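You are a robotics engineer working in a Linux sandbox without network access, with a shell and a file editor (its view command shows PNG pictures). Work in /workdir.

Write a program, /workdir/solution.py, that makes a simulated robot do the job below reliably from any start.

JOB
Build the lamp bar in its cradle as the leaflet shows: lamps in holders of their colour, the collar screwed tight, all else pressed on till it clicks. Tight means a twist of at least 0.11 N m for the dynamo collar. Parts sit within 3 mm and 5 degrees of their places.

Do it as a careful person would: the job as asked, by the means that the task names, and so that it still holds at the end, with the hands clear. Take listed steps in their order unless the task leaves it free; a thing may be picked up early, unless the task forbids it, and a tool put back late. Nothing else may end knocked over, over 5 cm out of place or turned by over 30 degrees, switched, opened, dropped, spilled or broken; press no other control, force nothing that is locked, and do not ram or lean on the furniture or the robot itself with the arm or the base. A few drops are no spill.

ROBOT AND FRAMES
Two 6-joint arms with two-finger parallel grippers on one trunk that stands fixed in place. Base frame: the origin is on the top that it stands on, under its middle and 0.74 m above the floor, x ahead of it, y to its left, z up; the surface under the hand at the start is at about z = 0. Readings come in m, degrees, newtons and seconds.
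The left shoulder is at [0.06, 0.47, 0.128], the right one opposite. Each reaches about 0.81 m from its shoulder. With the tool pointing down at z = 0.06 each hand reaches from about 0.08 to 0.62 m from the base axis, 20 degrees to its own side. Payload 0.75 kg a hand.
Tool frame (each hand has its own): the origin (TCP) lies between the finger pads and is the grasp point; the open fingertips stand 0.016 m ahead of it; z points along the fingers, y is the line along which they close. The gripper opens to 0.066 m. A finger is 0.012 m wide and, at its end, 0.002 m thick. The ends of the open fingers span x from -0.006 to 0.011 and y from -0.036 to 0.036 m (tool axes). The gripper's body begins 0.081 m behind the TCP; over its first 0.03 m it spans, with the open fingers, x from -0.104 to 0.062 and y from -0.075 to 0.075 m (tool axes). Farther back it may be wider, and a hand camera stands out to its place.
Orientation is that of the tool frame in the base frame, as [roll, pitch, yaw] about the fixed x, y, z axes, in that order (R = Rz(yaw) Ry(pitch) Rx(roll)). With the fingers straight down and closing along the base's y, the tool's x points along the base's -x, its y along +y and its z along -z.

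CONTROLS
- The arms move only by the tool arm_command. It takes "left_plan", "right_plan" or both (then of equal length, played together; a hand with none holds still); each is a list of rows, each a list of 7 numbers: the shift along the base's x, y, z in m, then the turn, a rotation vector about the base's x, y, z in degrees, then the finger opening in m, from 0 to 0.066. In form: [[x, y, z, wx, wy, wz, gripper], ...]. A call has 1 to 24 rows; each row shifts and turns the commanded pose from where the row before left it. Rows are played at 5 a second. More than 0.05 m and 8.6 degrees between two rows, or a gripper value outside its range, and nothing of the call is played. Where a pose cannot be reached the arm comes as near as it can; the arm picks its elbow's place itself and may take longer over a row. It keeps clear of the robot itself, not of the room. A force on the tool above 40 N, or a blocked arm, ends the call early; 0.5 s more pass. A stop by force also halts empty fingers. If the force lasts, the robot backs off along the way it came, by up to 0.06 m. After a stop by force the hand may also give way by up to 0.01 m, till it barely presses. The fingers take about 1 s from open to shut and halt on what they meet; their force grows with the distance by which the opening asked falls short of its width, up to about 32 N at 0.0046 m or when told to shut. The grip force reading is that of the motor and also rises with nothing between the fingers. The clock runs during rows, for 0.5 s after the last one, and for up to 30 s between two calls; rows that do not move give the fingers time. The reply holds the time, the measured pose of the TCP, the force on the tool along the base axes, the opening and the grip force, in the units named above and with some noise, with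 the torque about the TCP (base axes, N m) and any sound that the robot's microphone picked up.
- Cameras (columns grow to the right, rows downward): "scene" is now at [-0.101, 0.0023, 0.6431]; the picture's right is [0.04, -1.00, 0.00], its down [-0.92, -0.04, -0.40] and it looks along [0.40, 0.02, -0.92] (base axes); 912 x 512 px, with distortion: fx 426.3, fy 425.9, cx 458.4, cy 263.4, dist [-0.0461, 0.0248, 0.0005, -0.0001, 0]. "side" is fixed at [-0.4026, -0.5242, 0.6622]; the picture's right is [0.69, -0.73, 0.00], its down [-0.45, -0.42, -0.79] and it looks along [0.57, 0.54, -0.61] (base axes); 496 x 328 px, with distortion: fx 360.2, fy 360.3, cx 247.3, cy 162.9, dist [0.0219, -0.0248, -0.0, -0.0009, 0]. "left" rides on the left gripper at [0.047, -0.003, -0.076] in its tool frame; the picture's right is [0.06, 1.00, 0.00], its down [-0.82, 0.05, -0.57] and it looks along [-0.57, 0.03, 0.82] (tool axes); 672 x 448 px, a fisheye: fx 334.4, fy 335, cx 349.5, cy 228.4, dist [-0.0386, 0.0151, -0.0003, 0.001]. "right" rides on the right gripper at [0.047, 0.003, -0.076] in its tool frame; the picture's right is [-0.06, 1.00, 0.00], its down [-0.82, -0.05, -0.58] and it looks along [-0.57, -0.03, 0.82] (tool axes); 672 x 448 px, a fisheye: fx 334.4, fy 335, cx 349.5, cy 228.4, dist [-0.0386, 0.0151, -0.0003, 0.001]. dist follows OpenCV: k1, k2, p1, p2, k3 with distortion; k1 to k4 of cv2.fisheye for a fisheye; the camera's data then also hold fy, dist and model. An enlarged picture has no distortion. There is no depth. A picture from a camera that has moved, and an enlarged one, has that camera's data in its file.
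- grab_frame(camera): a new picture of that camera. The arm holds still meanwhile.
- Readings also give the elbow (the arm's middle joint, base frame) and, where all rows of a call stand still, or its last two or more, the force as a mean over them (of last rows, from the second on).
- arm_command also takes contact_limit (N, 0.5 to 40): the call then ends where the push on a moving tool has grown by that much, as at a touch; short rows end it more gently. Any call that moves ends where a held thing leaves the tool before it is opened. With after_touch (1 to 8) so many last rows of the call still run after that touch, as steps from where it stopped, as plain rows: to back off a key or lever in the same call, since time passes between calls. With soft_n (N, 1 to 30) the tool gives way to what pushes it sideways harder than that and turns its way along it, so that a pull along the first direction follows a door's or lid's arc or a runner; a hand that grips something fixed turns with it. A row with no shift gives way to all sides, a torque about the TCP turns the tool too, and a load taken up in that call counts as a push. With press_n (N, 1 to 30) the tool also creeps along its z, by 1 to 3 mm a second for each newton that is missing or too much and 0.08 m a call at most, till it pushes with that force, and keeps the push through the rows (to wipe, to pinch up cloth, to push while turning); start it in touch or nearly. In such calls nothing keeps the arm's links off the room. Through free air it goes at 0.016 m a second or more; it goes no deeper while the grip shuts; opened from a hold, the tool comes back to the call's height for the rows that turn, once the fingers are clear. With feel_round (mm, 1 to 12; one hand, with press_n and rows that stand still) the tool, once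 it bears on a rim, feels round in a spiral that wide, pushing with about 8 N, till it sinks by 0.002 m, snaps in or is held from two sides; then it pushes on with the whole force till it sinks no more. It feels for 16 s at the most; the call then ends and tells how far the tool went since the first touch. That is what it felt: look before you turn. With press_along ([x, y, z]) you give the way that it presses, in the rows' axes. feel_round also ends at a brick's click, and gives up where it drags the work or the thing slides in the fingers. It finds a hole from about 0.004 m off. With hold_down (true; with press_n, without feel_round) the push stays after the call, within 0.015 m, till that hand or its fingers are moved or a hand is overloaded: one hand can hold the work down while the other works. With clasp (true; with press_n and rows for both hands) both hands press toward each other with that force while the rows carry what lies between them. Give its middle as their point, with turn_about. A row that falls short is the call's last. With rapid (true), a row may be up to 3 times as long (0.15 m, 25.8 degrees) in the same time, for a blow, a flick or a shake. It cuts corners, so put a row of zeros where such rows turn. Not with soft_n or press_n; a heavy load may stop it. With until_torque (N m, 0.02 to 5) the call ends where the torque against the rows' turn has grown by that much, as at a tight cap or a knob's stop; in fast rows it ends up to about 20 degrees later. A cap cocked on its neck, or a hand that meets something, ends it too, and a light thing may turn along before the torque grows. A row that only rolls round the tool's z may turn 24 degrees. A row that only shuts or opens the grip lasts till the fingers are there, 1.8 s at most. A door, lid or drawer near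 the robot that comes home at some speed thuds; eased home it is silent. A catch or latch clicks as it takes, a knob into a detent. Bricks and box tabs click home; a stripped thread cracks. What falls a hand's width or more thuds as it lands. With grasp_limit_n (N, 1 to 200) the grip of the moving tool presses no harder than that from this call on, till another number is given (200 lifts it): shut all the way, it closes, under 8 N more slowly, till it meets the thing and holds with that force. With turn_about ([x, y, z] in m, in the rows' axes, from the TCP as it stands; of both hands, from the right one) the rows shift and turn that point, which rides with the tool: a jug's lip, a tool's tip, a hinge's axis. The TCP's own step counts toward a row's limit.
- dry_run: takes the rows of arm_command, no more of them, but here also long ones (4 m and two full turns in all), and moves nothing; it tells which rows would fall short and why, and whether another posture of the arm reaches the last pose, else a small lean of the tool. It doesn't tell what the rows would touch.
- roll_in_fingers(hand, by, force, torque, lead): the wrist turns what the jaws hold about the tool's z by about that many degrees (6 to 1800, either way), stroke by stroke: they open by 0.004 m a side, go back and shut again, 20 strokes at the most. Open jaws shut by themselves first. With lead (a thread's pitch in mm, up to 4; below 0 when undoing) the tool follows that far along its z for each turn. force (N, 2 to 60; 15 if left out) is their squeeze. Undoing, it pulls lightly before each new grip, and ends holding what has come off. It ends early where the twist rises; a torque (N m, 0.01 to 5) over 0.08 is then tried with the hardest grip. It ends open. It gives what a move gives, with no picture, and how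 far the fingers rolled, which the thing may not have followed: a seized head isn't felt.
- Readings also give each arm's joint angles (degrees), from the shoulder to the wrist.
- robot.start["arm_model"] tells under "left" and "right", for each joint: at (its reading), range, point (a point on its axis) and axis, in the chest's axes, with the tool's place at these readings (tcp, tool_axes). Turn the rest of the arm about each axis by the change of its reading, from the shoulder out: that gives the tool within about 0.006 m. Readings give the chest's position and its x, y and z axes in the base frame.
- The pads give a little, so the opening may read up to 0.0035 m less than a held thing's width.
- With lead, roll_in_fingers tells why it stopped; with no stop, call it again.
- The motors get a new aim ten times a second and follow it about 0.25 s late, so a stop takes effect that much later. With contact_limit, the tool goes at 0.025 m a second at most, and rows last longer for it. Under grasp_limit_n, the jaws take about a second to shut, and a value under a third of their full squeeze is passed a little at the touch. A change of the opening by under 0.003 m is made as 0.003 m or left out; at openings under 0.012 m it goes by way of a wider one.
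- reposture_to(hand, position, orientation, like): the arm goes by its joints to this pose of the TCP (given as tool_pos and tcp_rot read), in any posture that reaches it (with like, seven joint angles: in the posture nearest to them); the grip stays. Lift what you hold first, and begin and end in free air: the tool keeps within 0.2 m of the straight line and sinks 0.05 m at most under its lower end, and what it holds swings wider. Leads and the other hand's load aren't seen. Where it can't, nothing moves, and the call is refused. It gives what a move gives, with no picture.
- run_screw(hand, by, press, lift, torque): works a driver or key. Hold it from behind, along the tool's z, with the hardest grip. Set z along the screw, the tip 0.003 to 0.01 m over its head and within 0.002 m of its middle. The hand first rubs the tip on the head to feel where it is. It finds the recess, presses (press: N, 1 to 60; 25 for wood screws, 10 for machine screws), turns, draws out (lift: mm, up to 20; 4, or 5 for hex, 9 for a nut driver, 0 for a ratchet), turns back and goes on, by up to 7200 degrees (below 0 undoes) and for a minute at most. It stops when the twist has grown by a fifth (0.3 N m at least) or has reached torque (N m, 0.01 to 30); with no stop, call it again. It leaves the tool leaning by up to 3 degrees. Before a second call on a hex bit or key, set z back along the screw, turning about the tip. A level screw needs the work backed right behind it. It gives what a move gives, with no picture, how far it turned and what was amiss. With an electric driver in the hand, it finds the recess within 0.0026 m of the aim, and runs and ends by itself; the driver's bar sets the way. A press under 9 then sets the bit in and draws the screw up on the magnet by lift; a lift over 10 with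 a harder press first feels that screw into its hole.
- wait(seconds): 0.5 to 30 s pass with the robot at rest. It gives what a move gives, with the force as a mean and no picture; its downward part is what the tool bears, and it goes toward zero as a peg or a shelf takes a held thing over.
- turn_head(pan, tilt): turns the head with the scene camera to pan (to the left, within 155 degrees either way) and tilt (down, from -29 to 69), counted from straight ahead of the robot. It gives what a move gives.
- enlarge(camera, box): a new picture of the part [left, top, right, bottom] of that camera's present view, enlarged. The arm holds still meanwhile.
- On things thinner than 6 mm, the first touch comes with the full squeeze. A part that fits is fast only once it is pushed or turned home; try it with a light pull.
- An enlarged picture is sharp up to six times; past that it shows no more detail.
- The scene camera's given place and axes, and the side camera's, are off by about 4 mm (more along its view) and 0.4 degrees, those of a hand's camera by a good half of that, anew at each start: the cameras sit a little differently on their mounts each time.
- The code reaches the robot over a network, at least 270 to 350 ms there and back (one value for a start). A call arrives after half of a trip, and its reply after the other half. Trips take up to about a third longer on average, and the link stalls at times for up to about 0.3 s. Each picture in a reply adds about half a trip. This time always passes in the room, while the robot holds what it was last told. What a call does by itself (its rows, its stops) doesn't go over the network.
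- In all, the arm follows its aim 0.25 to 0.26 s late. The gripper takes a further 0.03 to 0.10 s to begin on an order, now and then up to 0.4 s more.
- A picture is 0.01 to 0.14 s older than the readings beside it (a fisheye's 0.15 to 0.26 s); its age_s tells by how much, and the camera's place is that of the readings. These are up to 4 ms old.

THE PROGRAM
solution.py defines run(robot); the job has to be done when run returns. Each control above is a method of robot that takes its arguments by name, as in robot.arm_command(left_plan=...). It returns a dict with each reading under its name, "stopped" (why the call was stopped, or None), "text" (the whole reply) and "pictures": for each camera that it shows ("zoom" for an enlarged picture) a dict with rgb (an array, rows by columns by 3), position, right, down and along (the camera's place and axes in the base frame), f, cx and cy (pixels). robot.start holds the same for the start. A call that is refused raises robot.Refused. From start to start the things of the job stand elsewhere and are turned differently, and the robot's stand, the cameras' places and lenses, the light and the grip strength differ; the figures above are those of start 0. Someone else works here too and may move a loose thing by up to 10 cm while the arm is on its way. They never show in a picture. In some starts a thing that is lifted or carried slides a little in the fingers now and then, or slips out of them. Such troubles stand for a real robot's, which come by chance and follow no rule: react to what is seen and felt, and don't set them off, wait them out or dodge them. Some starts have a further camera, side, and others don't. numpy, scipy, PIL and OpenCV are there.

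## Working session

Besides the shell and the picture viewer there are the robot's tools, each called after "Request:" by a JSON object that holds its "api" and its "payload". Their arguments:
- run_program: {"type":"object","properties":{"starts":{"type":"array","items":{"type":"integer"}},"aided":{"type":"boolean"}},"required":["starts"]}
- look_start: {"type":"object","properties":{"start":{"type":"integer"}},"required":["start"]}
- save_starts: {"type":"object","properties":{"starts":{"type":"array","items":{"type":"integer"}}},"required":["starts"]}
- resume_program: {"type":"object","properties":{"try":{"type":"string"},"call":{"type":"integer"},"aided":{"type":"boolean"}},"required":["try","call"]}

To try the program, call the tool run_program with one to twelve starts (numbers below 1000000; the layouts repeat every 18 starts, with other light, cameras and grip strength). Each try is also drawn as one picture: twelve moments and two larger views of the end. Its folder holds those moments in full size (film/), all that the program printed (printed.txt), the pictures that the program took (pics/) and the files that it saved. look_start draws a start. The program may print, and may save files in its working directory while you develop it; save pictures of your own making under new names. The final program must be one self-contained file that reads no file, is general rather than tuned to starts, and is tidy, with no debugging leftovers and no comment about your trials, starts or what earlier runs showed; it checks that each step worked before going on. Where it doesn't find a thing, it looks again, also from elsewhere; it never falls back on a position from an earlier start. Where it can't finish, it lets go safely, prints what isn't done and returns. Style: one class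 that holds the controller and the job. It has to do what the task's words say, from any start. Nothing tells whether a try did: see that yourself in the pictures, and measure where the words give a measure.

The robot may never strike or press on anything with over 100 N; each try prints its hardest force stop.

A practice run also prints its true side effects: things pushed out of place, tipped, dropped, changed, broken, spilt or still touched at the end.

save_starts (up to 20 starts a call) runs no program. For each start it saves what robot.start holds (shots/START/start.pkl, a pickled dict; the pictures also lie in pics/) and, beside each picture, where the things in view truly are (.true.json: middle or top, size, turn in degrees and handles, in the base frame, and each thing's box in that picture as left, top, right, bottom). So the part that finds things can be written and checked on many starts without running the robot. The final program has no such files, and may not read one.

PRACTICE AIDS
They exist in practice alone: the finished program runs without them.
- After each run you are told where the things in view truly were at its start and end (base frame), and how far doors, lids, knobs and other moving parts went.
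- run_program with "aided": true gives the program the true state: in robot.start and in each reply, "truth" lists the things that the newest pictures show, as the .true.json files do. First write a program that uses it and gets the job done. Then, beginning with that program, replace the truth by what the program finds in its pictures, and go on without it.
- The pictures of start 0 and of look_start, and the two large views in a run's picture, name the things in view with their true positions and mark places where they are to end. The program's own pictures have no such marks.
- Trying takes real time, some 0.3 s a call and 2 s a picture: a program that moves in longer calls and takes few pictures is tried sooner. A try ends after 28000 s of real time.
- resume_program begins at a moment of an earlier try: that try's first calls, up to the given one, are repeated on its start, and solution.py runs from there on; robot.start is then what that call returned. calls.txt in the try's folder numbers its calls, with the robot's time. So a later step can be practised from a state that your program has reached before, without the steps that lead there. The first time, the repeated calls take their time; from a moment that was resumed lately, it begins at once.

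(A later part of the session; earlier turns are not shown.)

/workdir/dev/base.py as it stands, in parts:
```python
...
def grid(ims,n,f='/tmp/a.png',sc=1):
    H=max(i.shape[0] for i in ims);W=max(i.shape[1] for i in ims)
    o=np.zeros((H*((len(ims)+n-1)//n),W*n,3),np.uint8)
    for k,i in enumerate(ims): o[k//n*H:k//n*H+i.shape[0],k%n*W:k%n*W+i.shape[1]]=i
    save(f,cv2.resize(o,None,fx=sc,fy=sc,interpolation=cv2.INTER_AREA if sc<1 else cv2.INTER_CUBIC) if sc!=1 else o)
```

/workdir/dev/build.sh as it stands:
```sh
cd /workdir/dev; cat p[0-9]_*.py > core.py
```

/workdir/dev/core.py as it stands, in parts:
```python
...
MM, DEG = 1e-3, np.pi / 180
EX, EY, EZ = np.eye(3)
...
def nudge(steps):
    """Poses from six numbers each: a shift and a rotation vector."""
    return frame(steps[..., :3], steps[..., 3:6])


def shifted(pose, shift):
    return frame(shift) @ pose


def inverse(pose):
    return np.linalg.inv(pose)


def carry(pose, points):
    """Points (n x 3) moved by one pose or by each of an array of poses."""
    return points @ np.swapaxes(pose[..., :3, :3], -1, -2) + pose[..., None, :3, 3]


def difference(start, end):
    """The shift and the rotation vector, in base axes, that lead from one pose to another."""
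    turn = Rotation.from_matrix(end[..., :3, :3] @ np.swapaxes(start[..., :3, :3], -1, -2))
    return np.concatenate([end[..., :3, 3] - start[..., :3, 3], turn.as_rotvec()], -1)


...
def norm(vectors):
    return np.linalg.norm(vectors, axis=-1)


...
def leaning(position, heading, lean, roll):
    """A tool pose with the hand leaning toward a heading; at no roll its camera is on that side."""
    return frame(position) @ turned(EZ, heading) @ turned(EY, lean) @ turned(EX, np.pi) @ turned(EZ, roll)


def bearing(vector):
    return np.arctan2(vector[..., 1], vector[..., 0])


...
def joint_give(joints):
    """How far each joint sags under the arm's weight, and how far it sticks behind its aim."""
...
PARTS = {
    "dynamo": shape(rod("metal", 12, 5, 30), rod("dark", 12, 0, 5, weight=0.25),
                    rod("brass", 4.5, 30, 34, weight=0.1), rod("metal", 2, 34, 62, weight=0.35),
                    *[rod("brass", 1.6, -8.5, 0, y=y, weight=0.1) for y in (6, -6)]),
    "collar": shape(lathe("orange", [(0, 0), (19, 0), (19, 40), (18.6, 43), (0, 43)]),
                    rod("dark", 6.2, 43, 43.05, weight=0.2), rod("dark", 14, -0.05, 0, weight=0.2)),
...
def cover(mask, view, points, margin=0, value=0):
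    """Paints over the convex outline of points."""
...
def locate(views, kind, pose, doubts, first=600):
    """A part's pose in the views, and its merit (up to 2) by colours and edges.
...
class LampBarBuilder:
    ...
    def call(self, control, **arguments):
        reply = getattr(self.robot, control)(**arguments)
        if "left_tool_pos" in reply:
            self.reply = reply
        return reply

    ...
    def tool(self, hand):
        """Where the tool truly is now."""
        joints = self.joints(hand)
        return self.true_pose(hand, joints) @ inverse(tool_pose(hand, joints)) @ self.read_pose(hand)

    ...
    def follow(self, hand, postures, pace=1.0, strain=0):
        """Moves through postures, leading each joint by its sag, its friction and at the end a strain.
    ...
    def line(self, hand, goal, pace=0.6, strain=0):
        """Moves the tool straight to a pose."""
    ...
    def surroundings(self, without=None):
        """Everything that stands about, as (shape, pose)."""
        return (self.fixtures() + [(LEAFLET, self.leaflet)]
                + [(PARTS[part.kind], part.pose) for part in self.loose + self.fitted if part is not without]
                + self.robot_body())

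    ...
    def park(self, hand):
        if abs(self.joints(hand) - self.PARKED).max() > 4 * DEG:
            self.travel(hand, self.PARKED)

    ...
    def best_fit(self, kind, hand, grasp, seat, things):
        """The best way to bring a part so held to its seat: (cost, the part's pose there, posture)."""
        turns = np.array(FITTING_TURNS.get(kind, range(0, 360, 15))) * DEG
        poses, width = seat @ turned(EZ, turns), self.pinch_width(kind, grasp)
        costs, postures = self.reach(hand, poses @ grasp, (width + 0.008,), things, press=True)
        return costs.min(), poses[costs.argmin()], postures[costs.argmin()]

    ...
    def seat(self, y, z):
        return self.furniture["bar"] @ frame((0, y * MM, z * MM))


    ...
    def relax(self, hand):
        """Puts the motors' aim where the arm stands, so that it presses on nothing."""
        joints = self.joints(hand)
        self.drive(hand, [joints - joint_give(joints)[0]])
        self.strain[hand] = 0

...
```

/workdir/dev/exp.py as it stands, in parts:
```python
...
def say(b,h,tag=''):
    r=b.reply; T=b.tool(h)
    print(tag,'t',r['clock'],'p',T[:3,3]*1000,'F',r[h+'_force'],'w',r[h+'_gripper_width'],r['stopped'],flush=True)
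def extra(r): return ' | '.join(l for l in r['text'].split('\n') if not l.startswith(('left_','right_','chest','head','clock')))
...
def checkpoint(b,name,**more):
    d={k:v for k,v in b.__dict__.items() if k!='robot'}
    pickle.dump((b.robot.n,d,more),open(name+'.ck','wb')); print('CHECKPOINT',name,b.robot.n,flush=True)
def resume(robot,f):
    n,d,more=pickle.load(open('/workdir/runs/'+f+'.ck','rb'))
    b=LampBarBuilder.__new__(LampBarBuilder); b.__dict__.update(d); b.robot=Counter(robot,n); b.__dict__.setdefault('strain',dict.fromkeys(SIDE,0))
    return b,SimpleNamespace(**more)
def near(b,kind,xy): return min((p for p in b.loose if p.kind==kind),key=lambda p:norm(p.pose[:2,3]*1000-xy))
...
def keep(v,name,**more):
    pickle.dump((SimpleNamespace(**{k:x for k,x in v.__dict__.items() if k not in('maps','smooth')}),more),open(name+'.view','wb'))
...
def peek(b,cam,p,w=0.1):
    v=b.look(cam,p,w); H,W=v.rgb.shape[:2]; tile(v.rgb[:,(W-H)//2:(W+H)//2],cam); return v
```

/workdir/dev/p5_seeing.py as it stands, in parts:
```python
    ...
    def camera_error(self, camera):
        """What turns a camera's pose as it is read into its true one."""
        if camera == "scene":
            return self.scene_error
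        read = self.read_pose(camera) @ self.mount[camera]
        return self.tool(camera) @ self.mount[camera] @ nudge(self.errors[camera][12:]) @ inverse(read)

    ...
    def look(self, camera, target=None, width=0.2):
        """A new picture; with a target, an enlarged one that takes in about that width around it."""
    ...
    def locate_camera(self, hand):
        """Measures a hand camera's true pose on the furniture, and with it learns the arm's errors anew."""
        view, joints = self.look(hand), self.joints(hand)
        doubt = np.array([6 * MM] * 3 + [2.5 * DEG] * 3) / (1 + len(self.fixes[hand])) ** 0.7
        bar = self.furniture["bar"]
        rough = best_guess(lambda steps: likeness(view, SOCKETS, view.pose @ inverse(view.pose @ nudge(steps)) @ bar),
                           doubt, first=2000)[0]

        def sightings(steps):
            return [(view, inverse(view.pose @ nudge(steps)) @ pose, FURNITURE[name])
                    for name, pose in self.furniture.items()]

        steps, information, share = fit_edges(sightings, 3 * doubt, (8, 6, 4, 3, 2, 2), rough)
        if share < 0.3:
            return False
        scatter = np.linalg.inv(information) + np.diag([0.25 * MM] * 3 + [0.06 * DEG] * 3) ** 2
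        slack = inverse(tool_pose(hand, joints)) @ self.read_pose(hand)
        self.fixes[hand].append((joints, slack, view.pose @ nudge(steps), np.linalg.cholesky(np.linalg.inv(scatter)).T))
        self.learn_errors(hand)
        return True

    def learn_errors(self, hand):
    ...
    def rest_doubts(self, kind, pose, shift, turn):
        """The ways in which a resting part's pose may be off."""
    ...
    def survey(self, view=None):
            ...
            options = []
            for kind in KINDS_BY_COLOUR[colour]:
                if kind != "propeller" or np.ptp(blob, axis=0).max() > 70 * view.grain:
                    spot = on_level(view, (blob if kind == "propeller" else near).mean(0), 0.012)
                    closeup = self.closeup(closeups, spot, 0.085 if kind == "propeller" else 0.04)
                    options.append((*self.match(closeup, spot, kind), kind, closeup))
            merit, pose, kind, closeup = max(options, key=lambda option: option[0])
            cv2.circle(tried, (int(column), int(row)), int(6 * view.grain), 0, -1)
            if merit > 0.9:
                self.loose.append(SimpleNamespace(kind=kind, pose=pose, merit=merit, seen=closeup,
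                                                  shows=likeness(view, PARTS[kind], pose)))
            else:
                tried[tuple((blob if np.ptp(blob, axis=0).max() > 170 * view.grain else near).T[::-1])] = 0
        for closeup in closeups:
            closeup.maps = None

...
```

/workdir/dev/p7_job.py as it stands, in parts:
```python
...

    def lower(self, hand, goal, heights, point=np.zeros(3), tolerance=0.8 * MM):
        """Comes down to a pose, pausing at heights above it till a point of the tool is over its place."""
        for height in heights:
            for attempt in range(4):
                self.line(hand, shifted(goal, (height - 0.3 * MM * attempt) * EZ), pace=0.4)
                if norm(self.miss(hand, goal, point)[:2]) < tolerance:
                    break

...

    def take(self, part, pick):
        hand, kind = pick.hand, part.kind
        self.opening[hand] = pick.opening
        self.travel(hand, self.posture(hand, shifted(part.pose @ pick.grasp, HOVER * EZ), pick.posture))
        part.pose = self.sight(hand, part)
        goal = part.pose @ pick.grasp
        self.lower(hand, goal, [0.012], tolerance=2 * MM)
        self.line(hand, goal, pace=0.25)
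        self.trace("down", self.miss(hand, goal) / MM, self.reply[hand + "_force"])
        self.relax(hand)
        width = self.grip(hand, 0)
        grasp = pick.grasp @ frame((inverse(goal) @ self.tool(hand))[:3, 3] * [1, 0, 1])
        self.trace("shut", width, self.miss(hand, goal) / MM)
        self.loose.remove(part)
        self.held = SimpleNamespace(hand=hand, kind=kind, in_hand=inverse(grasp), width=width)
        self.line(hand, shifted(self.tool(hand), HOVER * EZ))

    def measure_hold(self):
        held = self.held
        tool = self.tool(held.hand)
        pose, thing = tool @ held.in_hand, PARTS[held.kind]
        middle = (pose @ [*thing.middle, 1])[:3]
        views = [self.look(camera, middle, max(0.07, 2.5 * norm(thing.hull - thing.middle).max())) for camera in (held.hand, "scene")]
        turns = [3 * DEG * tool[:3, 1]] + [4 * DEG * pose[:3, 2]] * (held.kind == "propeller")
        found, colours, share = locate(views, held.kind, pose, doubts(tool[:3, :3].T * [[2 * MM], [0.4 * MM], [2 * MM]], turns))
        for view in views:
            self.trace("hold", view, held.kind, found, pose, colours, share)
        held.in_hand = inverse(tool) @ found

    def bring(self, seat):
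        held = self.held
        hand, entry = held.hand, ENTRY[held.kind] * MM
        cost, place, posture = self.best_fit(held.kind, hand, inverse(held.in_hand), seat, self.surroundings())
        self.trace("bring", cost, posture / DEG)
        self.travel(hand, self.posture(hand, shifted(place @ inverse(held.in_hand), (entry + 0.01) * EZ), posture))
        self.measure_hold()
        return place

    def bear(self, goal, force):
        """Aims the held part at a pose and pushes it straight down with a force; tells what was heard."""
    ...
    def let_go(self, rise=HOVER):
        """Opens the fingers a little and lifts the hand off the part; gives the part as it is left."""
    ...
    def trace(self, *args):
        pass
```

View /workdir/start0/pics/000_scene.png

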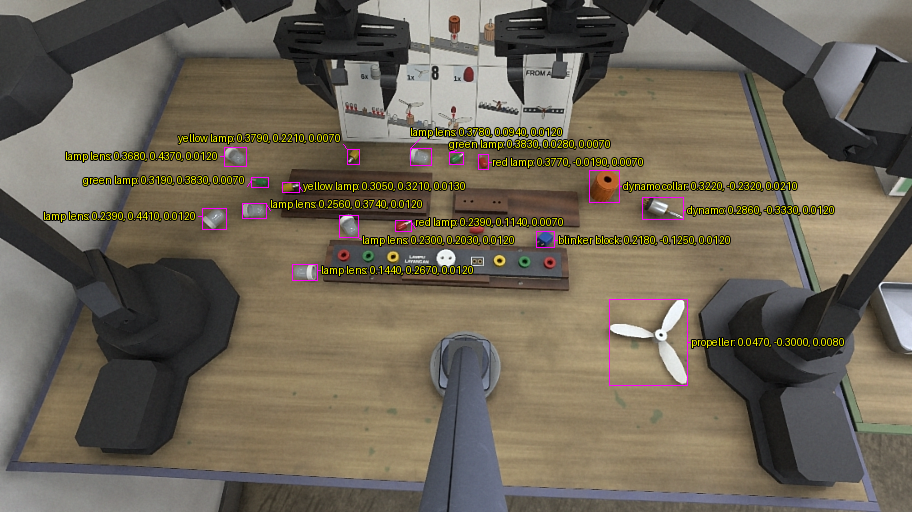

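View /tmp/s0.png

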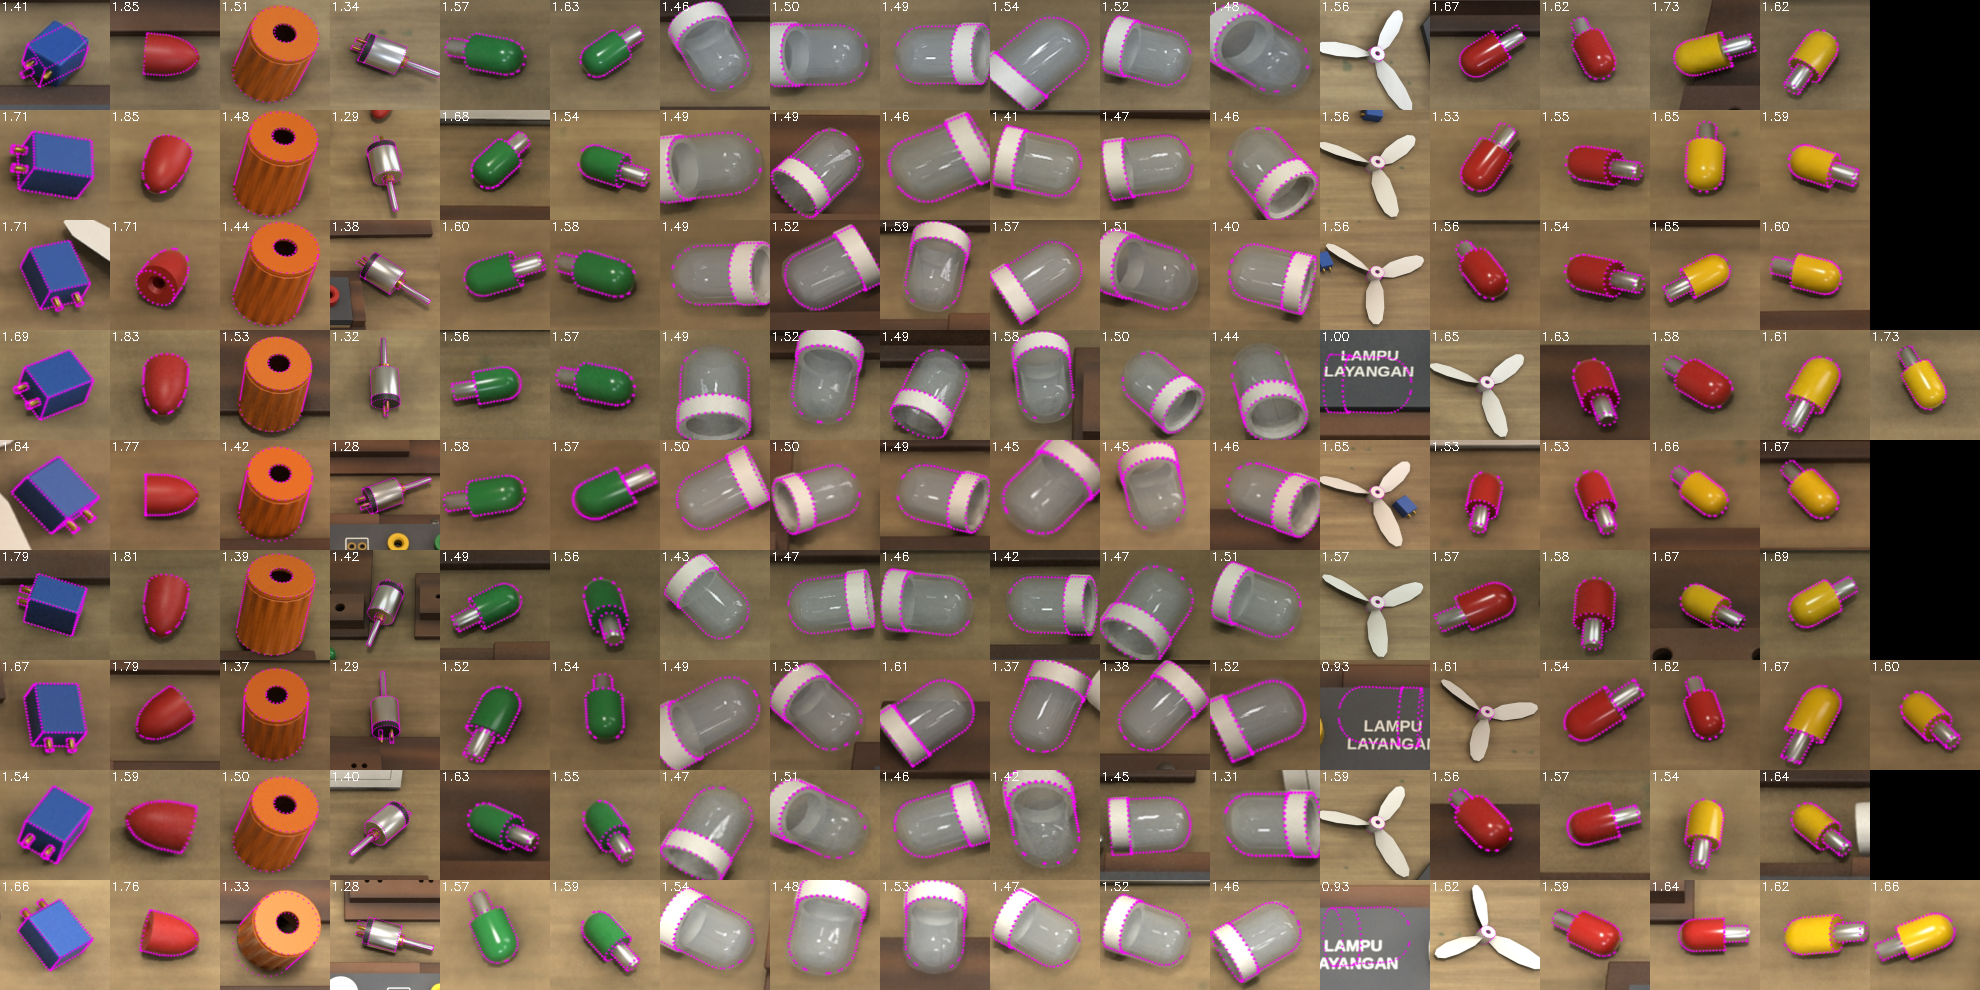

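View /tmp/s9.png

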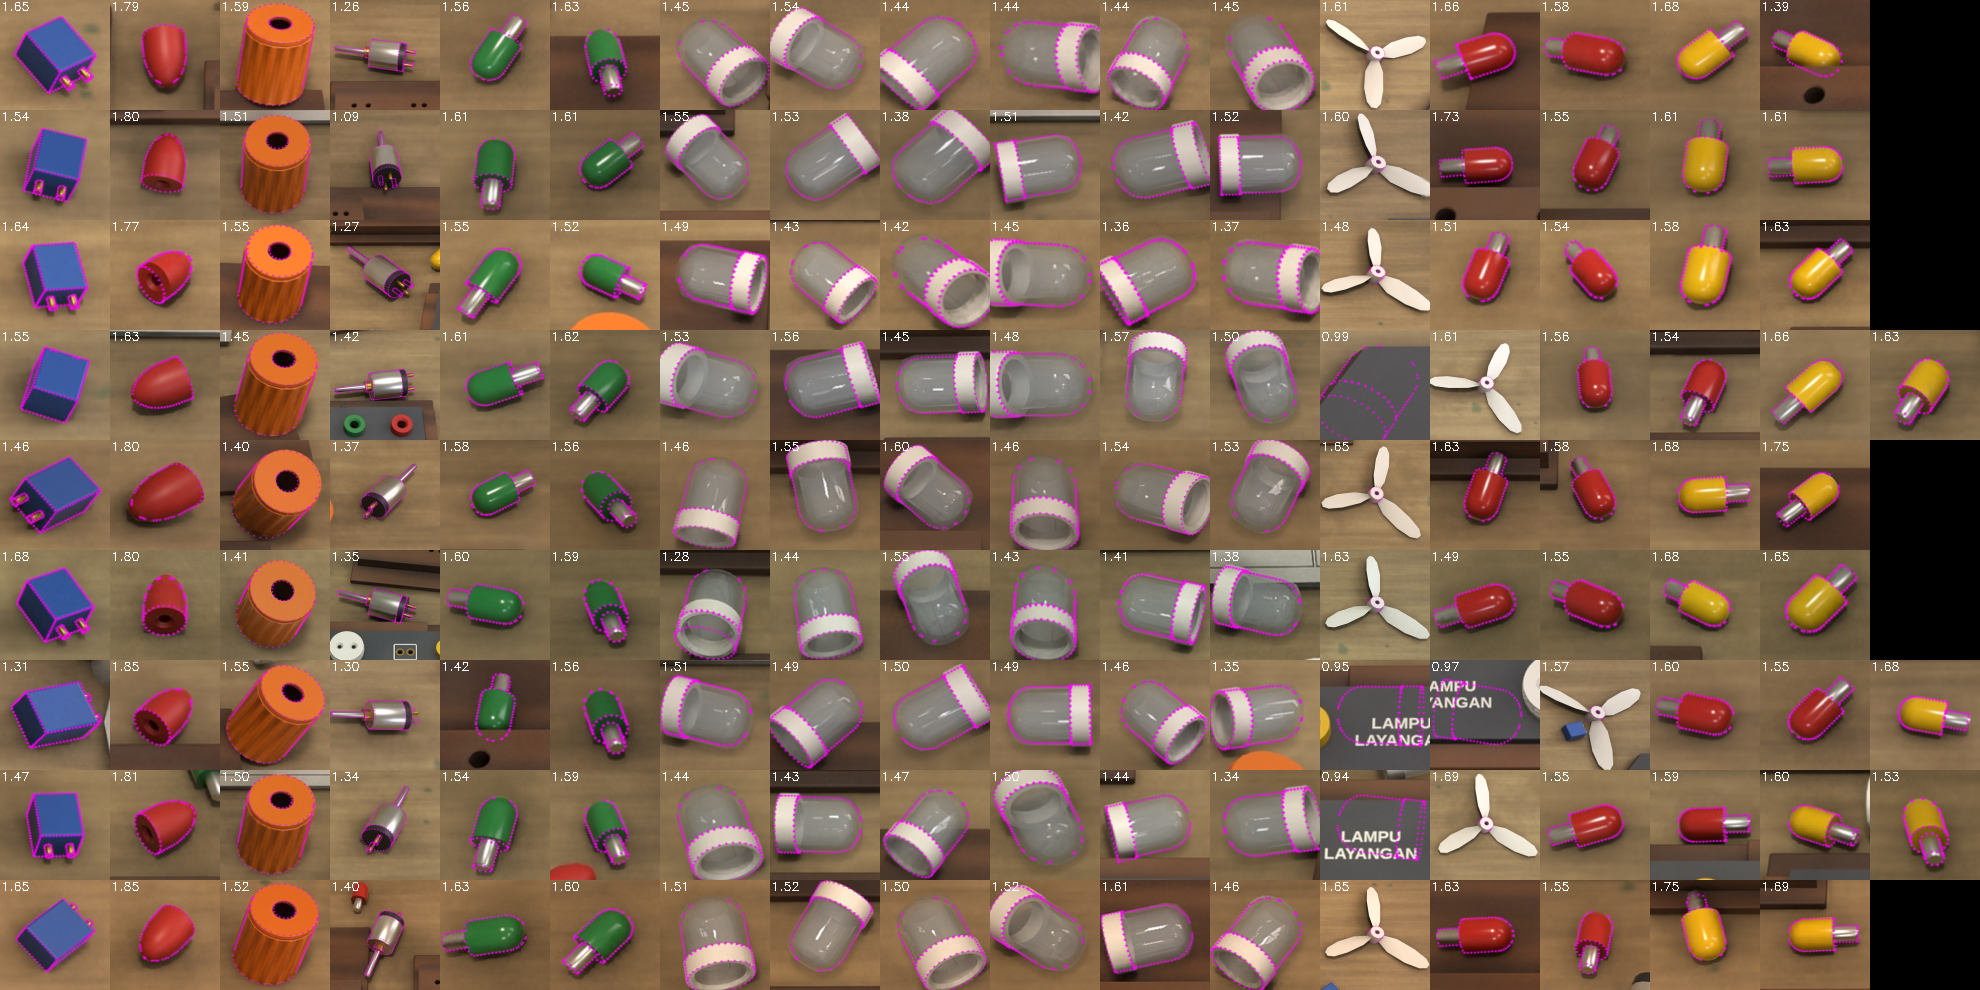

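```bash
cd /workdir/dev; cat ../solution.py; python - <<'E'
import re
s=open('p5_seeing.py').read()
s=s.replace('''        """Measures a hand camera's true pose on the furniture, and with it learns the arm's errors anew."""
        view, joints = self.look(hand), self.joints(hand)
''','''        """Measures a hand camera's true pose on the furniture, and with it learns the arm's errors anew.

        Gives what still has to be applied to a place here so that the hand meets it, or None.
        """
        view, joints = self.look(hand), self.joints(hand)
        held = [(self.held.kind, self.held_pose())] if self.held else []
        for kind, pose in held + [(part.kind, part.pose) for part in self.loose + self.fitted]:
            for solid in PARTS[kind].solids:
                cover(view.free, view, carry(pose, solid.skin[:, :3]), 4)
''')
s=s.replace('''        if share < 0.3:
            return False
''','''        self.trace("camera", steps / ([MM] * 3 + [DEG] * 3), share)
        if share < 0.3:
            return None
''')
s=s.replace('''        self.learn_errors(hand)
        return True
''','''        self.learn_errors(hand)
        return self.camera_error(hand) @ view.read @ inverse(view.pose @ nudge(steps))
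''')
s=s.replace("if merit > 0.9:","if merit > 1.05:")
open('p5_seeing.py','w').write(s)
s=open('p7_job.py').read()
a=s.index('    def lower('); b=s.index('    def take(')
s=s[:a]+'''    def held_pose(self):
        return self.tool(self.held.hand) @ self.held.in_hand

    def lower(self, hand, goal, heights, point=np.zeros(3), tolerance=0.8 * MM):
        """Comes down toward a pose, pausing at heights above it till a point of the tool is over its place.

        Tells whether the way was free.
        """
        for height in heights:
            for attempt in range(5):
                stage, push = shifted(goal, (height - 0.3 * MM * attempt) * EZ), self.reply[hand + "_force"][2]
                stopped = self.line(hand, stage, pace=0.4)
                miss = self.miss(hand, stage, point)
                self.trace("lower", height / MM, miss / MM, self.reply[hand + "_force"])
                if stopped or -miss[2] / MM + min(self.reply[hand + "_force"][2] - push, 3) > 5.5:
                    return False
                if norm(miss[:2]) < tolerance:
                    break
        return True

    def sight(self, hand, part):
        """Where the hand's camera sees a part that is expected below it, and how well."""
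        thing = PARTS[part.kind]
        view = self.look(hand, (part.pose @ [*thing.middle, 1])[:3], 3 * norm(thing.hull - thing.middle).max() + 0.01)
        pose, merit = locate([view], part.kind, part.pose, self.rest_doubts(part.kind, part.pose, 3 * MM, 6 * DEG), 1500)
        self.trace("sight", view, part.kind, pose, part.pose, merit)
        return pose, merit

'''+s[b:]
s=s.replace("part.pose = self.sight(hand, part)","part.pose, merit = self.sight(hand, part)")
s=s.replace("found, colours, share = locate(","found, merit = locate(").replace("found, pose, colours, share)","found, pose, merit)")
s=s.replace('''        self.measure_hold()
        return place
''','''        offset = self.locate_camera(hand)
        self.trace("local", None if offset is None else difference(place, offset @ place) / ([MM] * 3 + [DEG] * 3))
        self.measure_hold()
        return place if offset is None else offset @ place
''')
open('p7_job.py','w').write(s)
E
sh build.sh
cat > ../solution.py <<'E'
import sys; sys.path.insert(0,'/workdir/dev')
from exp import *
def run(robot):
    b,m=resume(robot,'019_start0/b')
    p=b.let_go(); p.pose=b.seat(0,33); b.fitted.append(p)
    part=near(b,'collar',(320,-230)); th=b.surroundings(part); S=b.seat(0,22)
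    picks=[k for k in b.picks('collar',part.pose,th,True) if k.grasp[2,2]<-0.99]
    for k in picks: k.cost+=b.best_fit('collar',k.hand,k.grasp,S,th)[0]
    pick=min(picks,key=lambda k:k.cost); h=pick.hand; print(h,pick.cost,pick.grasp[:3,3])
    b.take(part,pick); place=b.bring(S)
    checkpoint(b,'a',place=place)
    ih=b.held.in_hand
    print(b.lower(h,place@inverse(ih),np.array([55,44,30,16])*MM,ih[:3,3],0.6*MM))
    for F in (1,3,3,3,5):
        z=b.held_pose()[2,3]-place[2,3]
        b.bear(shifted(place,max(z-4*MM,0)*EZ),F)
    peek(b,h,place[:3,3]+0.02*EZ,0.1); peek(b,'side',place[:3,3],0.1) if 0 else None
    checkpoint(b,'b',place=place)
E
```

```text
import sys; sys.path.insert(0,'/workdir/dev')
from exp import *
def run(robot):
    b,m=resume(robot,'019_start0/b'); h=b.held.hand
    p=b.let_go(); p.pose=b.seat(0,BOSS_Z); b.fitted.append(p)
    p=near(b,'collar',(0,0)); S=b.seat(0,22)
    pk=b.plan_direct(p.kind,p.pose,S,b.surroundings(p)); print(pk.hand,pk.cost,pk.posture/DEG,pk.grasp[:3,3]*1000,pk.grasp[:3,2])
    b.take(p,pk); place=b.bring(S); h=pk.hand
    b.lower(h,place@inverse(b.held.in_hand),[0.046,0.016],b.held.in_hand[:3,3],0.8*MM)
    peek(b,h,S[:3,3]); peek(b,'scene',S[:3,3]+0.03*EZ)
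    push(b,place,[1,2,3,4,4])
    peek(b,h,S[:3,3]); peek(b,'scene',S[:3,3]+0.03*EZ)
    checkpoint(b,'a',place=place); print(b.joints(h)/DEG)
    r=b.call('roll_in_fingers',hand=h,by=1080,force=15,torque=0.15,lead=3); print(r['text']); print((b.tool(h)@b.held.in_hand)[:3,3]*1000,b.joints(h)/DEG)
    peek(b,h,S[:3,3]); peek(b,'scene',S[:3,3]+0.03*EZ)
    checkpoint(b,'b',place=place)
```

Request:
{"api": "resume_program", "payload": {"try": "019_start0", "call": 38}}

```text
start 0: the program ran to its end; ended at 100 s after 29 calls; force stops 0; side effects: nl collar is still touched; picture: runs/021_start0/film.png
truly, at the start (base frame, m): dynamo middle [0.286, -0.333, 0.012], turned -116.0 degrees; dynamo collar middle [0.322, -0.232, 0.021], turned 105.0 degrees; blinker block middle [0.218, -0.125, 0.012], turned 50.0 degrees; red lamp middle [0.377, -0.019, 0.007], turned -158.0 degrees; green lamp middle [0.383, 0.028, 0.007], turned -51.0 degrees; yellow lamp middle [0.305, 0.321, 0.013], turned 18.0 degrees; yellow lamp middle [0.379, 0.221, 0.007], turned 155.0 degrees; green lamp middle [0.319, 0.383, 0.007], turned -101.0 degrees; red lamp middle [0.239, 0.114, 0.007], turned -145.0 degrees; lamp lens middle [0.378, 0.094, 0.012], turned -107.0 degrees; lamp lens middle [0.144, 0.267, 0.012], turned 90.0 degrees; lamp lens middle [0.239, 0.441, 0.012], turned -38.0 degrees; lamp lens middle [0.256, 0.374, 0.012], turned -89.0 degrees; lamp lens middle [0.368, 0.437, 0.012], turned -124.0 degrees; lamp lens middle [0.23, 0.203, 0.012], turned 125.0 degrees; propeller middle [0.047, -0.3, 0.008], turned -71.0 degrees
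truly, at the end (base frame, m): dynamo middle [0.171, 0.037, 0.06], turned -89.0 degrees; dynamo collar middle [0.171, 0.037, 0.051], turned 136.0 degrees; blinker block middle [0.218, -0.125, 0.012], turned 50.0 degrees; red lamp middle [0.377, -0.019, 0.007], turned -158.0 degrees; green lamp middle [0.383, 0.028, 0.007], turned -51.0 degrees; yellow lamp middle [0.305, 0.321, 0.013], turned 18.0 degrees; yellow lamp middle [0.379, 0.221, 0.007], turned 155.0 degrees; green lamp middle [0.319, 0.383, 0.007], turned -101.0 degrees; red lamp middle [0.239, 0.114, 0.007], turned -145.0 degrees; lamp lens middle [0.378, 0.094, 0.012], turned -107.0 degrees; lamp lens middle [0.144, 0.267, 0.012], turned 90.0 degrees; lamp lens middle [0.239, 0.441, 0.012], turned -38.0 degrees; lamp lens middle [0.256, 0.374, 0.012], turned -89.0 degrees; lamp lens middle [0.368, 0.437, 0.012], turned -124.0 degrees; lamp lens middle [0.23, 0.203, 0.012], turned 125.0 degrees; propeller middle [0.047, -0.3, 0.008], turned -71.0 degrees
right 0.5361408579675058 [-0.    0.    0.04]
  #0 sight right collar [ 1.9 -2.1  2.4  0.   0.   0. ] 1.32
  72 lower 12.0 [-0.9  0.9 -0.6] [0.5 0.8 1.7]
  73 down [-0.3  0.3 -0.2] [0.1 0.6 1.8]
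  76 shut 0.037 [0.2 0.2 0.1]
  77 bring 0.208 [76.9 35.8 68.4  3.2 74.6  2.7]
  80 camera [ 0.8  0.2 -0.1 -0.  -0.2 -0.1] 0.573
  80 local [-0.1 -0.3 -0.2 -0.   0.2 -0. ]
  #1 hold right collar [-1.1 -0.9  1.1 -1.4  0.4 -0. ] 1.18
  #2 hold scene collar [-1.1 -0.9  1.1 -1.4  0.4 -0. ] 1.18
CHECKPOINT a 52
  84 lower 55.0 [-1.6  0.5  3.8] [-0.9 -0.2  1.7]
  86 lower 55.0 [-1.4  1.4  0.9] [2.5 8.6 0.3]
  87 lower 55.0 [-0.6 -0.7 -2.5] [-0.9 -2.2 -2.2]
  88 lower 55.0 [ 1.6 -0.2  2. ] [-0.7  1.7  2. ]
  89 lower 55.0 [-0.5  2.2  2.1] [-0.3 -3.6 -1.6]
  90 lower 44.0 [ 0.2 -0.   0. ] [0.2 0.4 3.4]
  92 lower 30.0 [-0.  -1.1 -0.9] [-1.1  0.6  2.1]
  92 lower 30.0 [0.3 0.3 1.8] [ 1.7  8.7 -0.2]
  94 lower 16.0 [ 0.3  0.2 -0.7] [0.1 0.9 1.8]
True
  95 bear 1 34.363 [-1.2 -0.2 -0.2 -0.1  0.2  0.3] [-2.2 -8.7 -1.1] 36.6 
  96 bear 3 33.896 [-1.1 -0.1  3.5 -0.1 -0.   0.1] [-1.1 -0.3 12.3] 36.6 
  97 bear 3 32.522 [-1.4 -1.8  2.6 -0.3  0.   0.1] [-1.3 -2.3 11.6] 36.6 
  98 bear 3 32.475 [-1.4 -1.9  4.  -0.3  0.1  0.1] [-0.6 -0.7 12.7] 36.6 
  100 bear 5 32.461 [-1.4 -1.7  4.  -0.1  0.1  0.1] [-1.4 -1.5 13.3] 36.6 
CHECKPOINT b 67
```

View /workdir/runs/021_start0/t0.png

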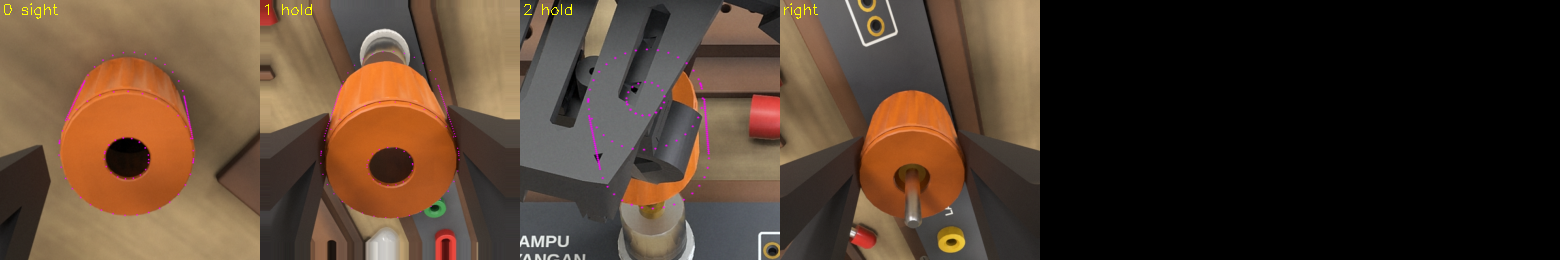

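```bash
cd /workdir; cat > solution.py <<'E'
import sys; sys.path.insert(0,'/workdir/dev')
from exp import *
def run(robot):
    b,m=resume(robot,'021_start0/b'); h=b.held.hand; place=m.place
    b.relax(h); say(b,h); print(b.held_pose()[:3,3]*1000,place[:3,3]*1000, b.joints(h)/DEG)
    r=b.call('roll_in_fingers',hand=h,by=1080,force=15,torque=0.15,lead=3); print(r['text']); print(b.held_pose()[:3,3]*1000,b.joints(h)/DEG)
    print({k:v for k,v in r.items() if not k.startswith(('left','right','text','chest'))})
    v=peek(b,h,place[:3,3]+0.03*EZ,0.09); keep(v,'c0',pose=place); v=peek(b,'scene',place[:3,3]+0.02*EZ,0.07); keep(v,'c1',pose=place)
    checkpoint(b,'a',place=place)
E
```

```text
(no output)
```

Request:
{"api": "resume_program", "payload": {"try": "021_start0", "call": 67}}

```text
start 0: the program ran to its end; ended at 164 s after 4 calls; force stops 0; side effects: none; picture: runs/022_start0/film.png
truly, at the start (base frame, m): dynamo middle [0.286, -0.333, 0.012], turned -116.0 degrees; dynamo collar middle [0.322, -0.232, 0.021], turned 105.0 degrees; blinker block middle [0.218, -0.125, 0.012], turned 50.0 degrees; red lamp middle [0.377, -0.019, 0.007], turned -158.0 degrees; green lamp middle [0.383, 0.028, 0.007], turned -51.0 degrees; yellow lamp middle [0.305, 0.321, 0.013], turned 18.0 degrees; yellow lamp middle [0.379, 0.221, 0.007], turned 155.0 degrees; green lamp middle [0.319, 0.383, 0.007], turned -101.0 degrees; red lamp middle [0.239, 0.114, 0.007], turned -145.0 degrees; lamp lens middle [0.378, 0.094, 0.012], turned -107.0 degrees; lamp lens middle [0.144, 0.267, 0.012], turned 90.0 degrees; lamp lens middle [0.239, 0.441, 0.012], turned -38.0 degrees; lamp lens middle [0.256, 0.374, 0.012], turned -89.0 degrees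; lamp lens middle [0.368, 0.437, 0.012], turned -124.0 degrees; lamp lens middle [0.23, 0.203, 0.012], turned 125.0 degrees; propeller middle [0.047, -0.3, 0.008], turned -71.0 degrees
truly, at the end (base frame, m): dynamo middle [0.17, 0.036, 0.06], turned -89.0 degrees; dynamo collar middle [0.17, 0.036, 0.05], turned -145.0 degrees; blinker block middle [0.218, -0.125, 0.012], turned 50.0 degrees; red lamp middle [0.377, -0.019, 0.007], turned -158.0 degrees; green lamp middle [0.383, 0.028, 0.007], turned -51.0 degrees; yellow lamp middle [0.305, 0.321, 0.013], turned 18.0 degrees; yellow lamp middle [0.379, 0.221, 0.007], turned 155.0 degrees; green lamp middle [0.319, 0.383, 0.007], turned -101.0 degrees; red lamp middle [0.239, 0.114, 0.007], turned -145.0 degrees; lamp lens middle [0.378, 0.094, 0.012], turned -107.0 degrees; lamp lens middle [0.144, 0.267, 0.012], turned 90.0 degrees; lamp lens middle [0.239, 0.441, 0.012], turned -38.0 degrees; lamp lens middle [0.256, 0.374, 0.012], turned -89.0 degrees; lamp lens middle [0.368, 0.437, 0.012], turned -124.0 degrees; lamp lens middle [0.23, 0.203, 0.012], turned 125.0 degrees; propeller middle [0.047, -0.3, 0.008], turned -71.0 degrees
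 t 101.0 p [176.05  32.29  71.55] F [-0.2, 1.1, 0.3] w 0.0366 None
[174.96  32.01  32.8 ] [176.37  33.73  21.8 ] [76.9 34.1 69.6  3.3 73.8  2.6]
clock: 162.2
left_tool_pos: [0.3651, 0.4471, 0.2843]
left_tcp_rot: [179.7, 9.9, 175.2]
left_force: [0.7, -0.5, 0.4]
left_mean force: [-0.12, 0.04, -0.05]
left_wrist_torque: [0.0, 0.03, 0.0]
left_gripper_width: 0.0659
left_grip_force: 0.1
left_joint angles: [4.5, -15.8, 0.0, 96.5, -0.3, 89.4, -0.3]
left_elbow: [0.036, 0.4721, 0.4331]
right_tool_pos: [0.1675, 0.0414, 0.0629]
right_tcp_rot: [-176.5, -3.5, 80.1]
right_force: [-0.6, -0.6, 1.0]
right_mean force: [-0.13, -0.61, 0.68]
right_wrist_torque: [0.07, -0.08, 0.08]
right_gripper_width: 0.0659
right_grip_force: 0.0
right_joint angles: [76.7, 35.0, 0.0, 70.1, 3.9, 71.6, 175.3]
right_elbow: [0.1109, -0.255, 0.34]
chest position: [0.0001, -0.0001, 0.1279]
chest axes: [[1.0, 0.0, 0.0], [0.0, 1.0, 0.0], [0.0, 0.0, 1.0]]
head pan, tilt: [0.1, 63.0]
fingers rolled: 283.0
strokes: 4
[177.35  39.65  23.  ] [ 76.7  35.   70.1   3.9  71.6 175.3]
{'stopped': None, 'clock': 162.2, 'head pan, tilt': [0.1, 63.0], 'fingers rolled': 283.0, 'strokes': 4, 'pictures': {}}
CHECKPOINT a 71
```

```bash
cd /workdir/runs/022_start0; ls . film pics; tail -5 calls.txt; cd /workdir/dev; python - <<'E'
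import cv2,glob
from base import grid
f=sorted(glob.glob('/workdir/runs/022_start0/pics/*zoom.png'))
grid([cv2.resize(cv2.imread(x)[...,::-1],(900,560)) for x in f[-2:]],2)
E
```

```text
.:
a.ck
c0.view
c1.view
calls.txt
film
film.png
pics
printed.txt
solution.py
t0.png

film:
00_57s.png
01_70s.png
02_70s.png
03_76s.png
04_82s.png
05_87s.png
06_87s.png
07_93s.png
08_98s.png
09_162s.png
10_162s.png
11_164s.png

pics:
087_zoom.json
087_zoom.png
091_zoom.json
091_zoom.png
092_zoom.json
092_zoom.png
67 99.8 s enlarge
68 101.0 s arm_command
69 162.2 s roll_in_fingers
70 162.5 s enlarge
71 163.2 s enlarge
```

View /tmp/a.png

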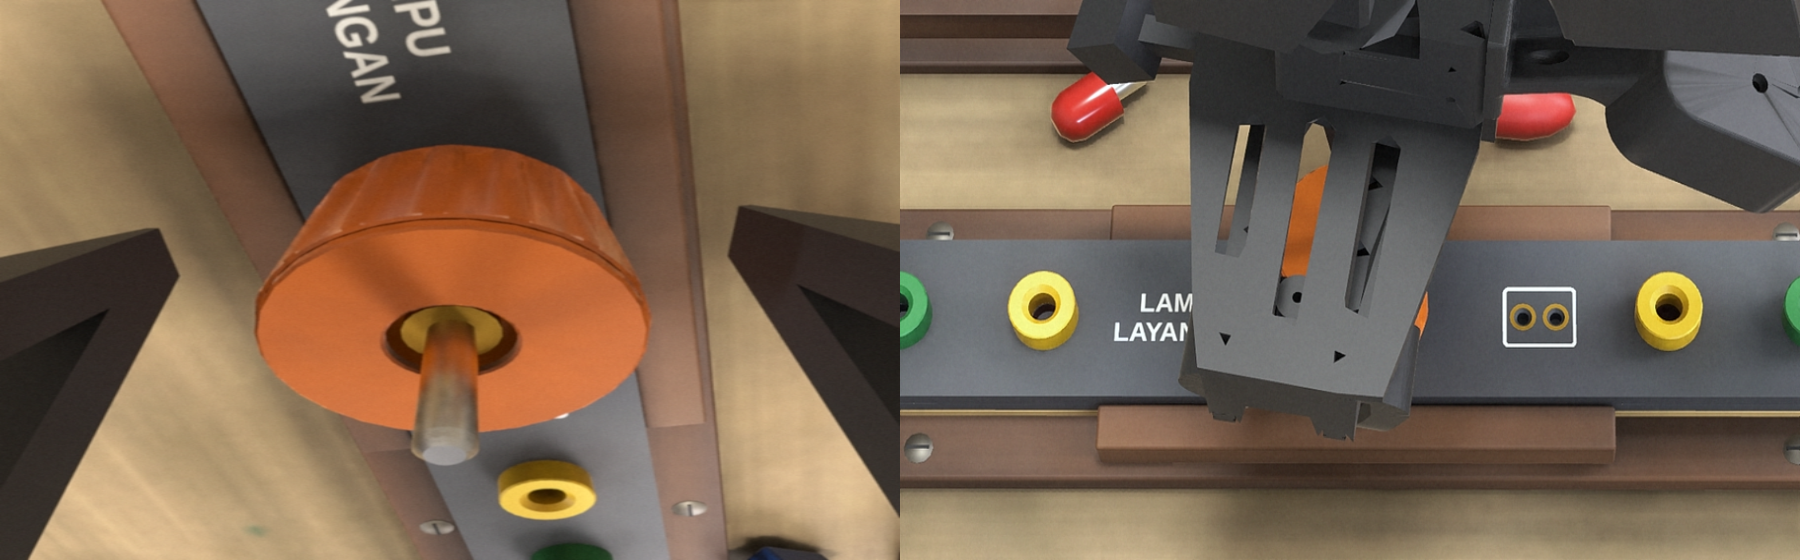

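```bash
cd /workdir; cat > solution.py <<'E'
import sys; sys.path.insert(0,'/workdir/dev')
from exp import *
def run(robot):
    b,m=resume(robot,'022_start0/a'); h=b.held.hand; place=m.place
    b.held=None; part=SimpleNamespace(kind='collar',pose=shifted(place,7*MM*EZ))
    for k in range(4):
        b.aim[h]=b.joints(h)-joint_give(b.joints(h))[0]; b.opening[h]=0.066; b.strain[h]=0
        b.line(h,shifted(b.tool(h),0.02*EZ))
        q=b.joints(h); q[5]=-160*DEG; b.follow(h,[q])
        pose,merit=b.sight(h,part); print('collar',(pose[:3,3]-place[:3,3])*1000)
        goal=leaning(place[:3,3]+0.048*EZ,bearing(b.tool(h)[:3,0]),0,0)
        b.opening[h]=0.05
        b.lower(h,goal,[0.008,0],tolerance=1.5*MM); b.relax(h); say(b,h); print(b.joints(h)/DEG)
        r=b.call('roll_in_fingers',hand=h,by=1080,force=15,torque=0.15,lead=3); print(extra(r),r['stopped']); say(b,h); print(b.joints(h)/DEG)
        checkpoint(b,'a%d'%k,place=place)
        if r['stopped']: break
    b.aim[h]=b.joints(h)-joint_give(b.joints(h))[0]; b.opening[h]=0.066
    b.line(h,shifted(b.tool(h),0.05*EZ)); b.fitted.append(part); b.park(h)
    v=peek(b,'scene',place[:3,3]+0.03*EZ,0.09); keep(v,'c1',pose=place)
    checkpoint(b,'b',place=place)
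E
```

```text
(no output)
```

Request:
{"api": "resume_program", "payload": {"try": "022_start0", "call": 71}}

```text
start 0: the program ran to its end; ended at 309 s after 22 calls; force stops 0; side effects: none; picture: runs/023_start0/film.png
truly, at the start (base frame, m): dynamo middle [0.286, -0.333, 0.012], turned -116.0 degrees; dynamo collar middle [0.322, -0.232, 0.021], turned 105.0 degrees; blinker block middle [0.218, -0.125, 0.012], turned 50.0 degrees; red lamp middle [0.377, -0.019, 0.007], turned -158.0 degrees; green lamp middle [0.383, 0.028, 0.007], turned -51.0 degrees; yellow lamp middle [0.305, 0.321, 0.013], turned 18.0 degrees; yellow lamp middle [0.379, 0.221, 0.007], turned 155.0 degrees; green lamp middle [0.319, 0.383, 0.007], turned -101.0 degrees; red lamp middle [0.239, 0.114, 0.007], turned -145.0 degrees; lamp lens middle [0.378, 0.094, 0.012], turned -107.0 degrees; lamp lens middle [0.144, 0.267, 0.012], turned 90.0 degrees; lamp lens middle [0.239, 0.441, 0.012], turned -38.0 degrees; lamp lens middle [0.256, 0.374, 0.012], turned -89.0 degrees; lamp lens middle [0.368, 0.437, 0.012], turned -124.0 degrees; lamp lens middle [0.23, 0.203, 0.012], turned 125.0 degrees; propeller middle [0.047, -0.3, 0.008], turned -71.0 degrees
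truly, at the end (base frame, m): dynamo middle [0.17, 0.036, 0.06], turned -89.0 degrees; dynamo collar middle [0.17, 0.036, 0.045], turned 138.0 degrees; blinker block middle [0.218, -0.125, 0.012], turned 50.0 degrees; red lamp middle [0.377, -0.019, 0.007], turned -158.0 degrees; green lamp middle [0.383, 0.028, 0.007], turned -51.0 degrees; yellow lamp middle [0.305, 0.321, 0.013], turned 18.0 degrees; yellow lamp middle [0.379, 0.221, 0.007], turned 155.0 degrees; green lamp middle [0.319, 0.383, 0.007], turned -101.0 degrees; red lamp middle [0.239, 0.114, 0.007], turned -145.0 degrees; lamp lens middle [0.378, 0.094, 0.012], turned -107.0 degrees; lamp lens middle [0.144, 0.267, 0.012], turned 90.0 degrees; lamp lens middle [0.239, 0.441, 0.012], turned -38.0 degrees; lamp lens middle [0.256, 0.374, 0.012], turned -89.0 degrees; lamp lens middle [0.368, 0.437, 0.012], turned -124.0 degrees; lamp lens middle [0.23, 0.203, 0.012], turned 125.0 degrees; propeller middle [0.047, -0.3, 0.008], turned -71.0 degrees
  #0 sight right collar [ 1.7  0.3  0.7 -0.1 -1.   0. ] 1.46
collar [2.05 0.3  7.74]
  177 lower 8.0 [2.2 1.9 8.4] [-1.5 -7.9 -0.5]
  179 lower 8.0 [-0.1 -0.3 -0.4] [ 0.1  2.7 -1.8]
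  180 lower 0.0 [-0.4  1.7  3.3] [0.3 0.1 0.3]
  181 lower 0.0 [ 0.1 -1.2 -3.8] [-1.3 -6.9 -0.4]
 t 182.0 p [175.99  35.54  74.5 ] F [0.8, 1.9, 1.4] w 0.05 None
[  76.9   35.6   66.4    3.5   76.6 -158.9]
fingers rolled: 464.0 | strokes: 4 None
 t 245.6 p [175.44  36.76  69.64] F [-0.1, 1.5, 1.6] w 0.0659 None
[ 77.   35.5  67.5   3.6  75.  175.3]
CHECKPOINT a0 81
  #1 sight right collar [ 0.8  0.6 -1.  -0.5 -0.2  0. ] 1.45
collar [0.86 0.37 6.02]
  260 lower 8.0 [ 1.8  2.9 10.9] [-0.7 -0.9  2.2]
  261 lower 8.0 [ 0.1 -0.1  2.2] [-0.3  0.7 -2.2]
  262 lower 0.0 [0.5 0.2 1.4] [1.9 8.  0.6]
 t 263.2 p [176.07  33.46  69.99] F [-1.6, -4.9, -0.9] w 0.05 None
[  76.8   35.5   67.6    3.5   75.8 -159. ]
fingers rolled: 331.0 | strokes: 4 | stopped: the twist at the wrist rose to the torque asked for the twist at the wrist rose to the torque asked for
 t 303.3 p [177.05  36.9   74.23] F [-0.2, -2.8, 0.5] w 0.0659 the twist at the wrist rose to the torque asked for
[76.7 35.7 66.2  3.7 76.5 -1.7]
CHECKPOINT a1 90
CHECKPOINT b 93
```

```bash
cd /workdir
cat > solution.py <<'E'
import sys; sys.path.insert(0,'/workdir/dev')
from exp import *
def run(robot):
    b,m=resume(robot,'023_start0/a1'); h='right'; place=m.place
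    for T in (0.15,0.2,0.26,0.33,0.42,0.55,0.75):
        r=b.call('roll_in_fingers',hand=h,by=90,force=15,torque=T,lead=2); print(T,extra(r)); say(b,h); print(b.joints(h)/DEG,r[h+'_wrist_torque'])
        if 'heard' in r['text']: break
E
```

```text
(no output)
```

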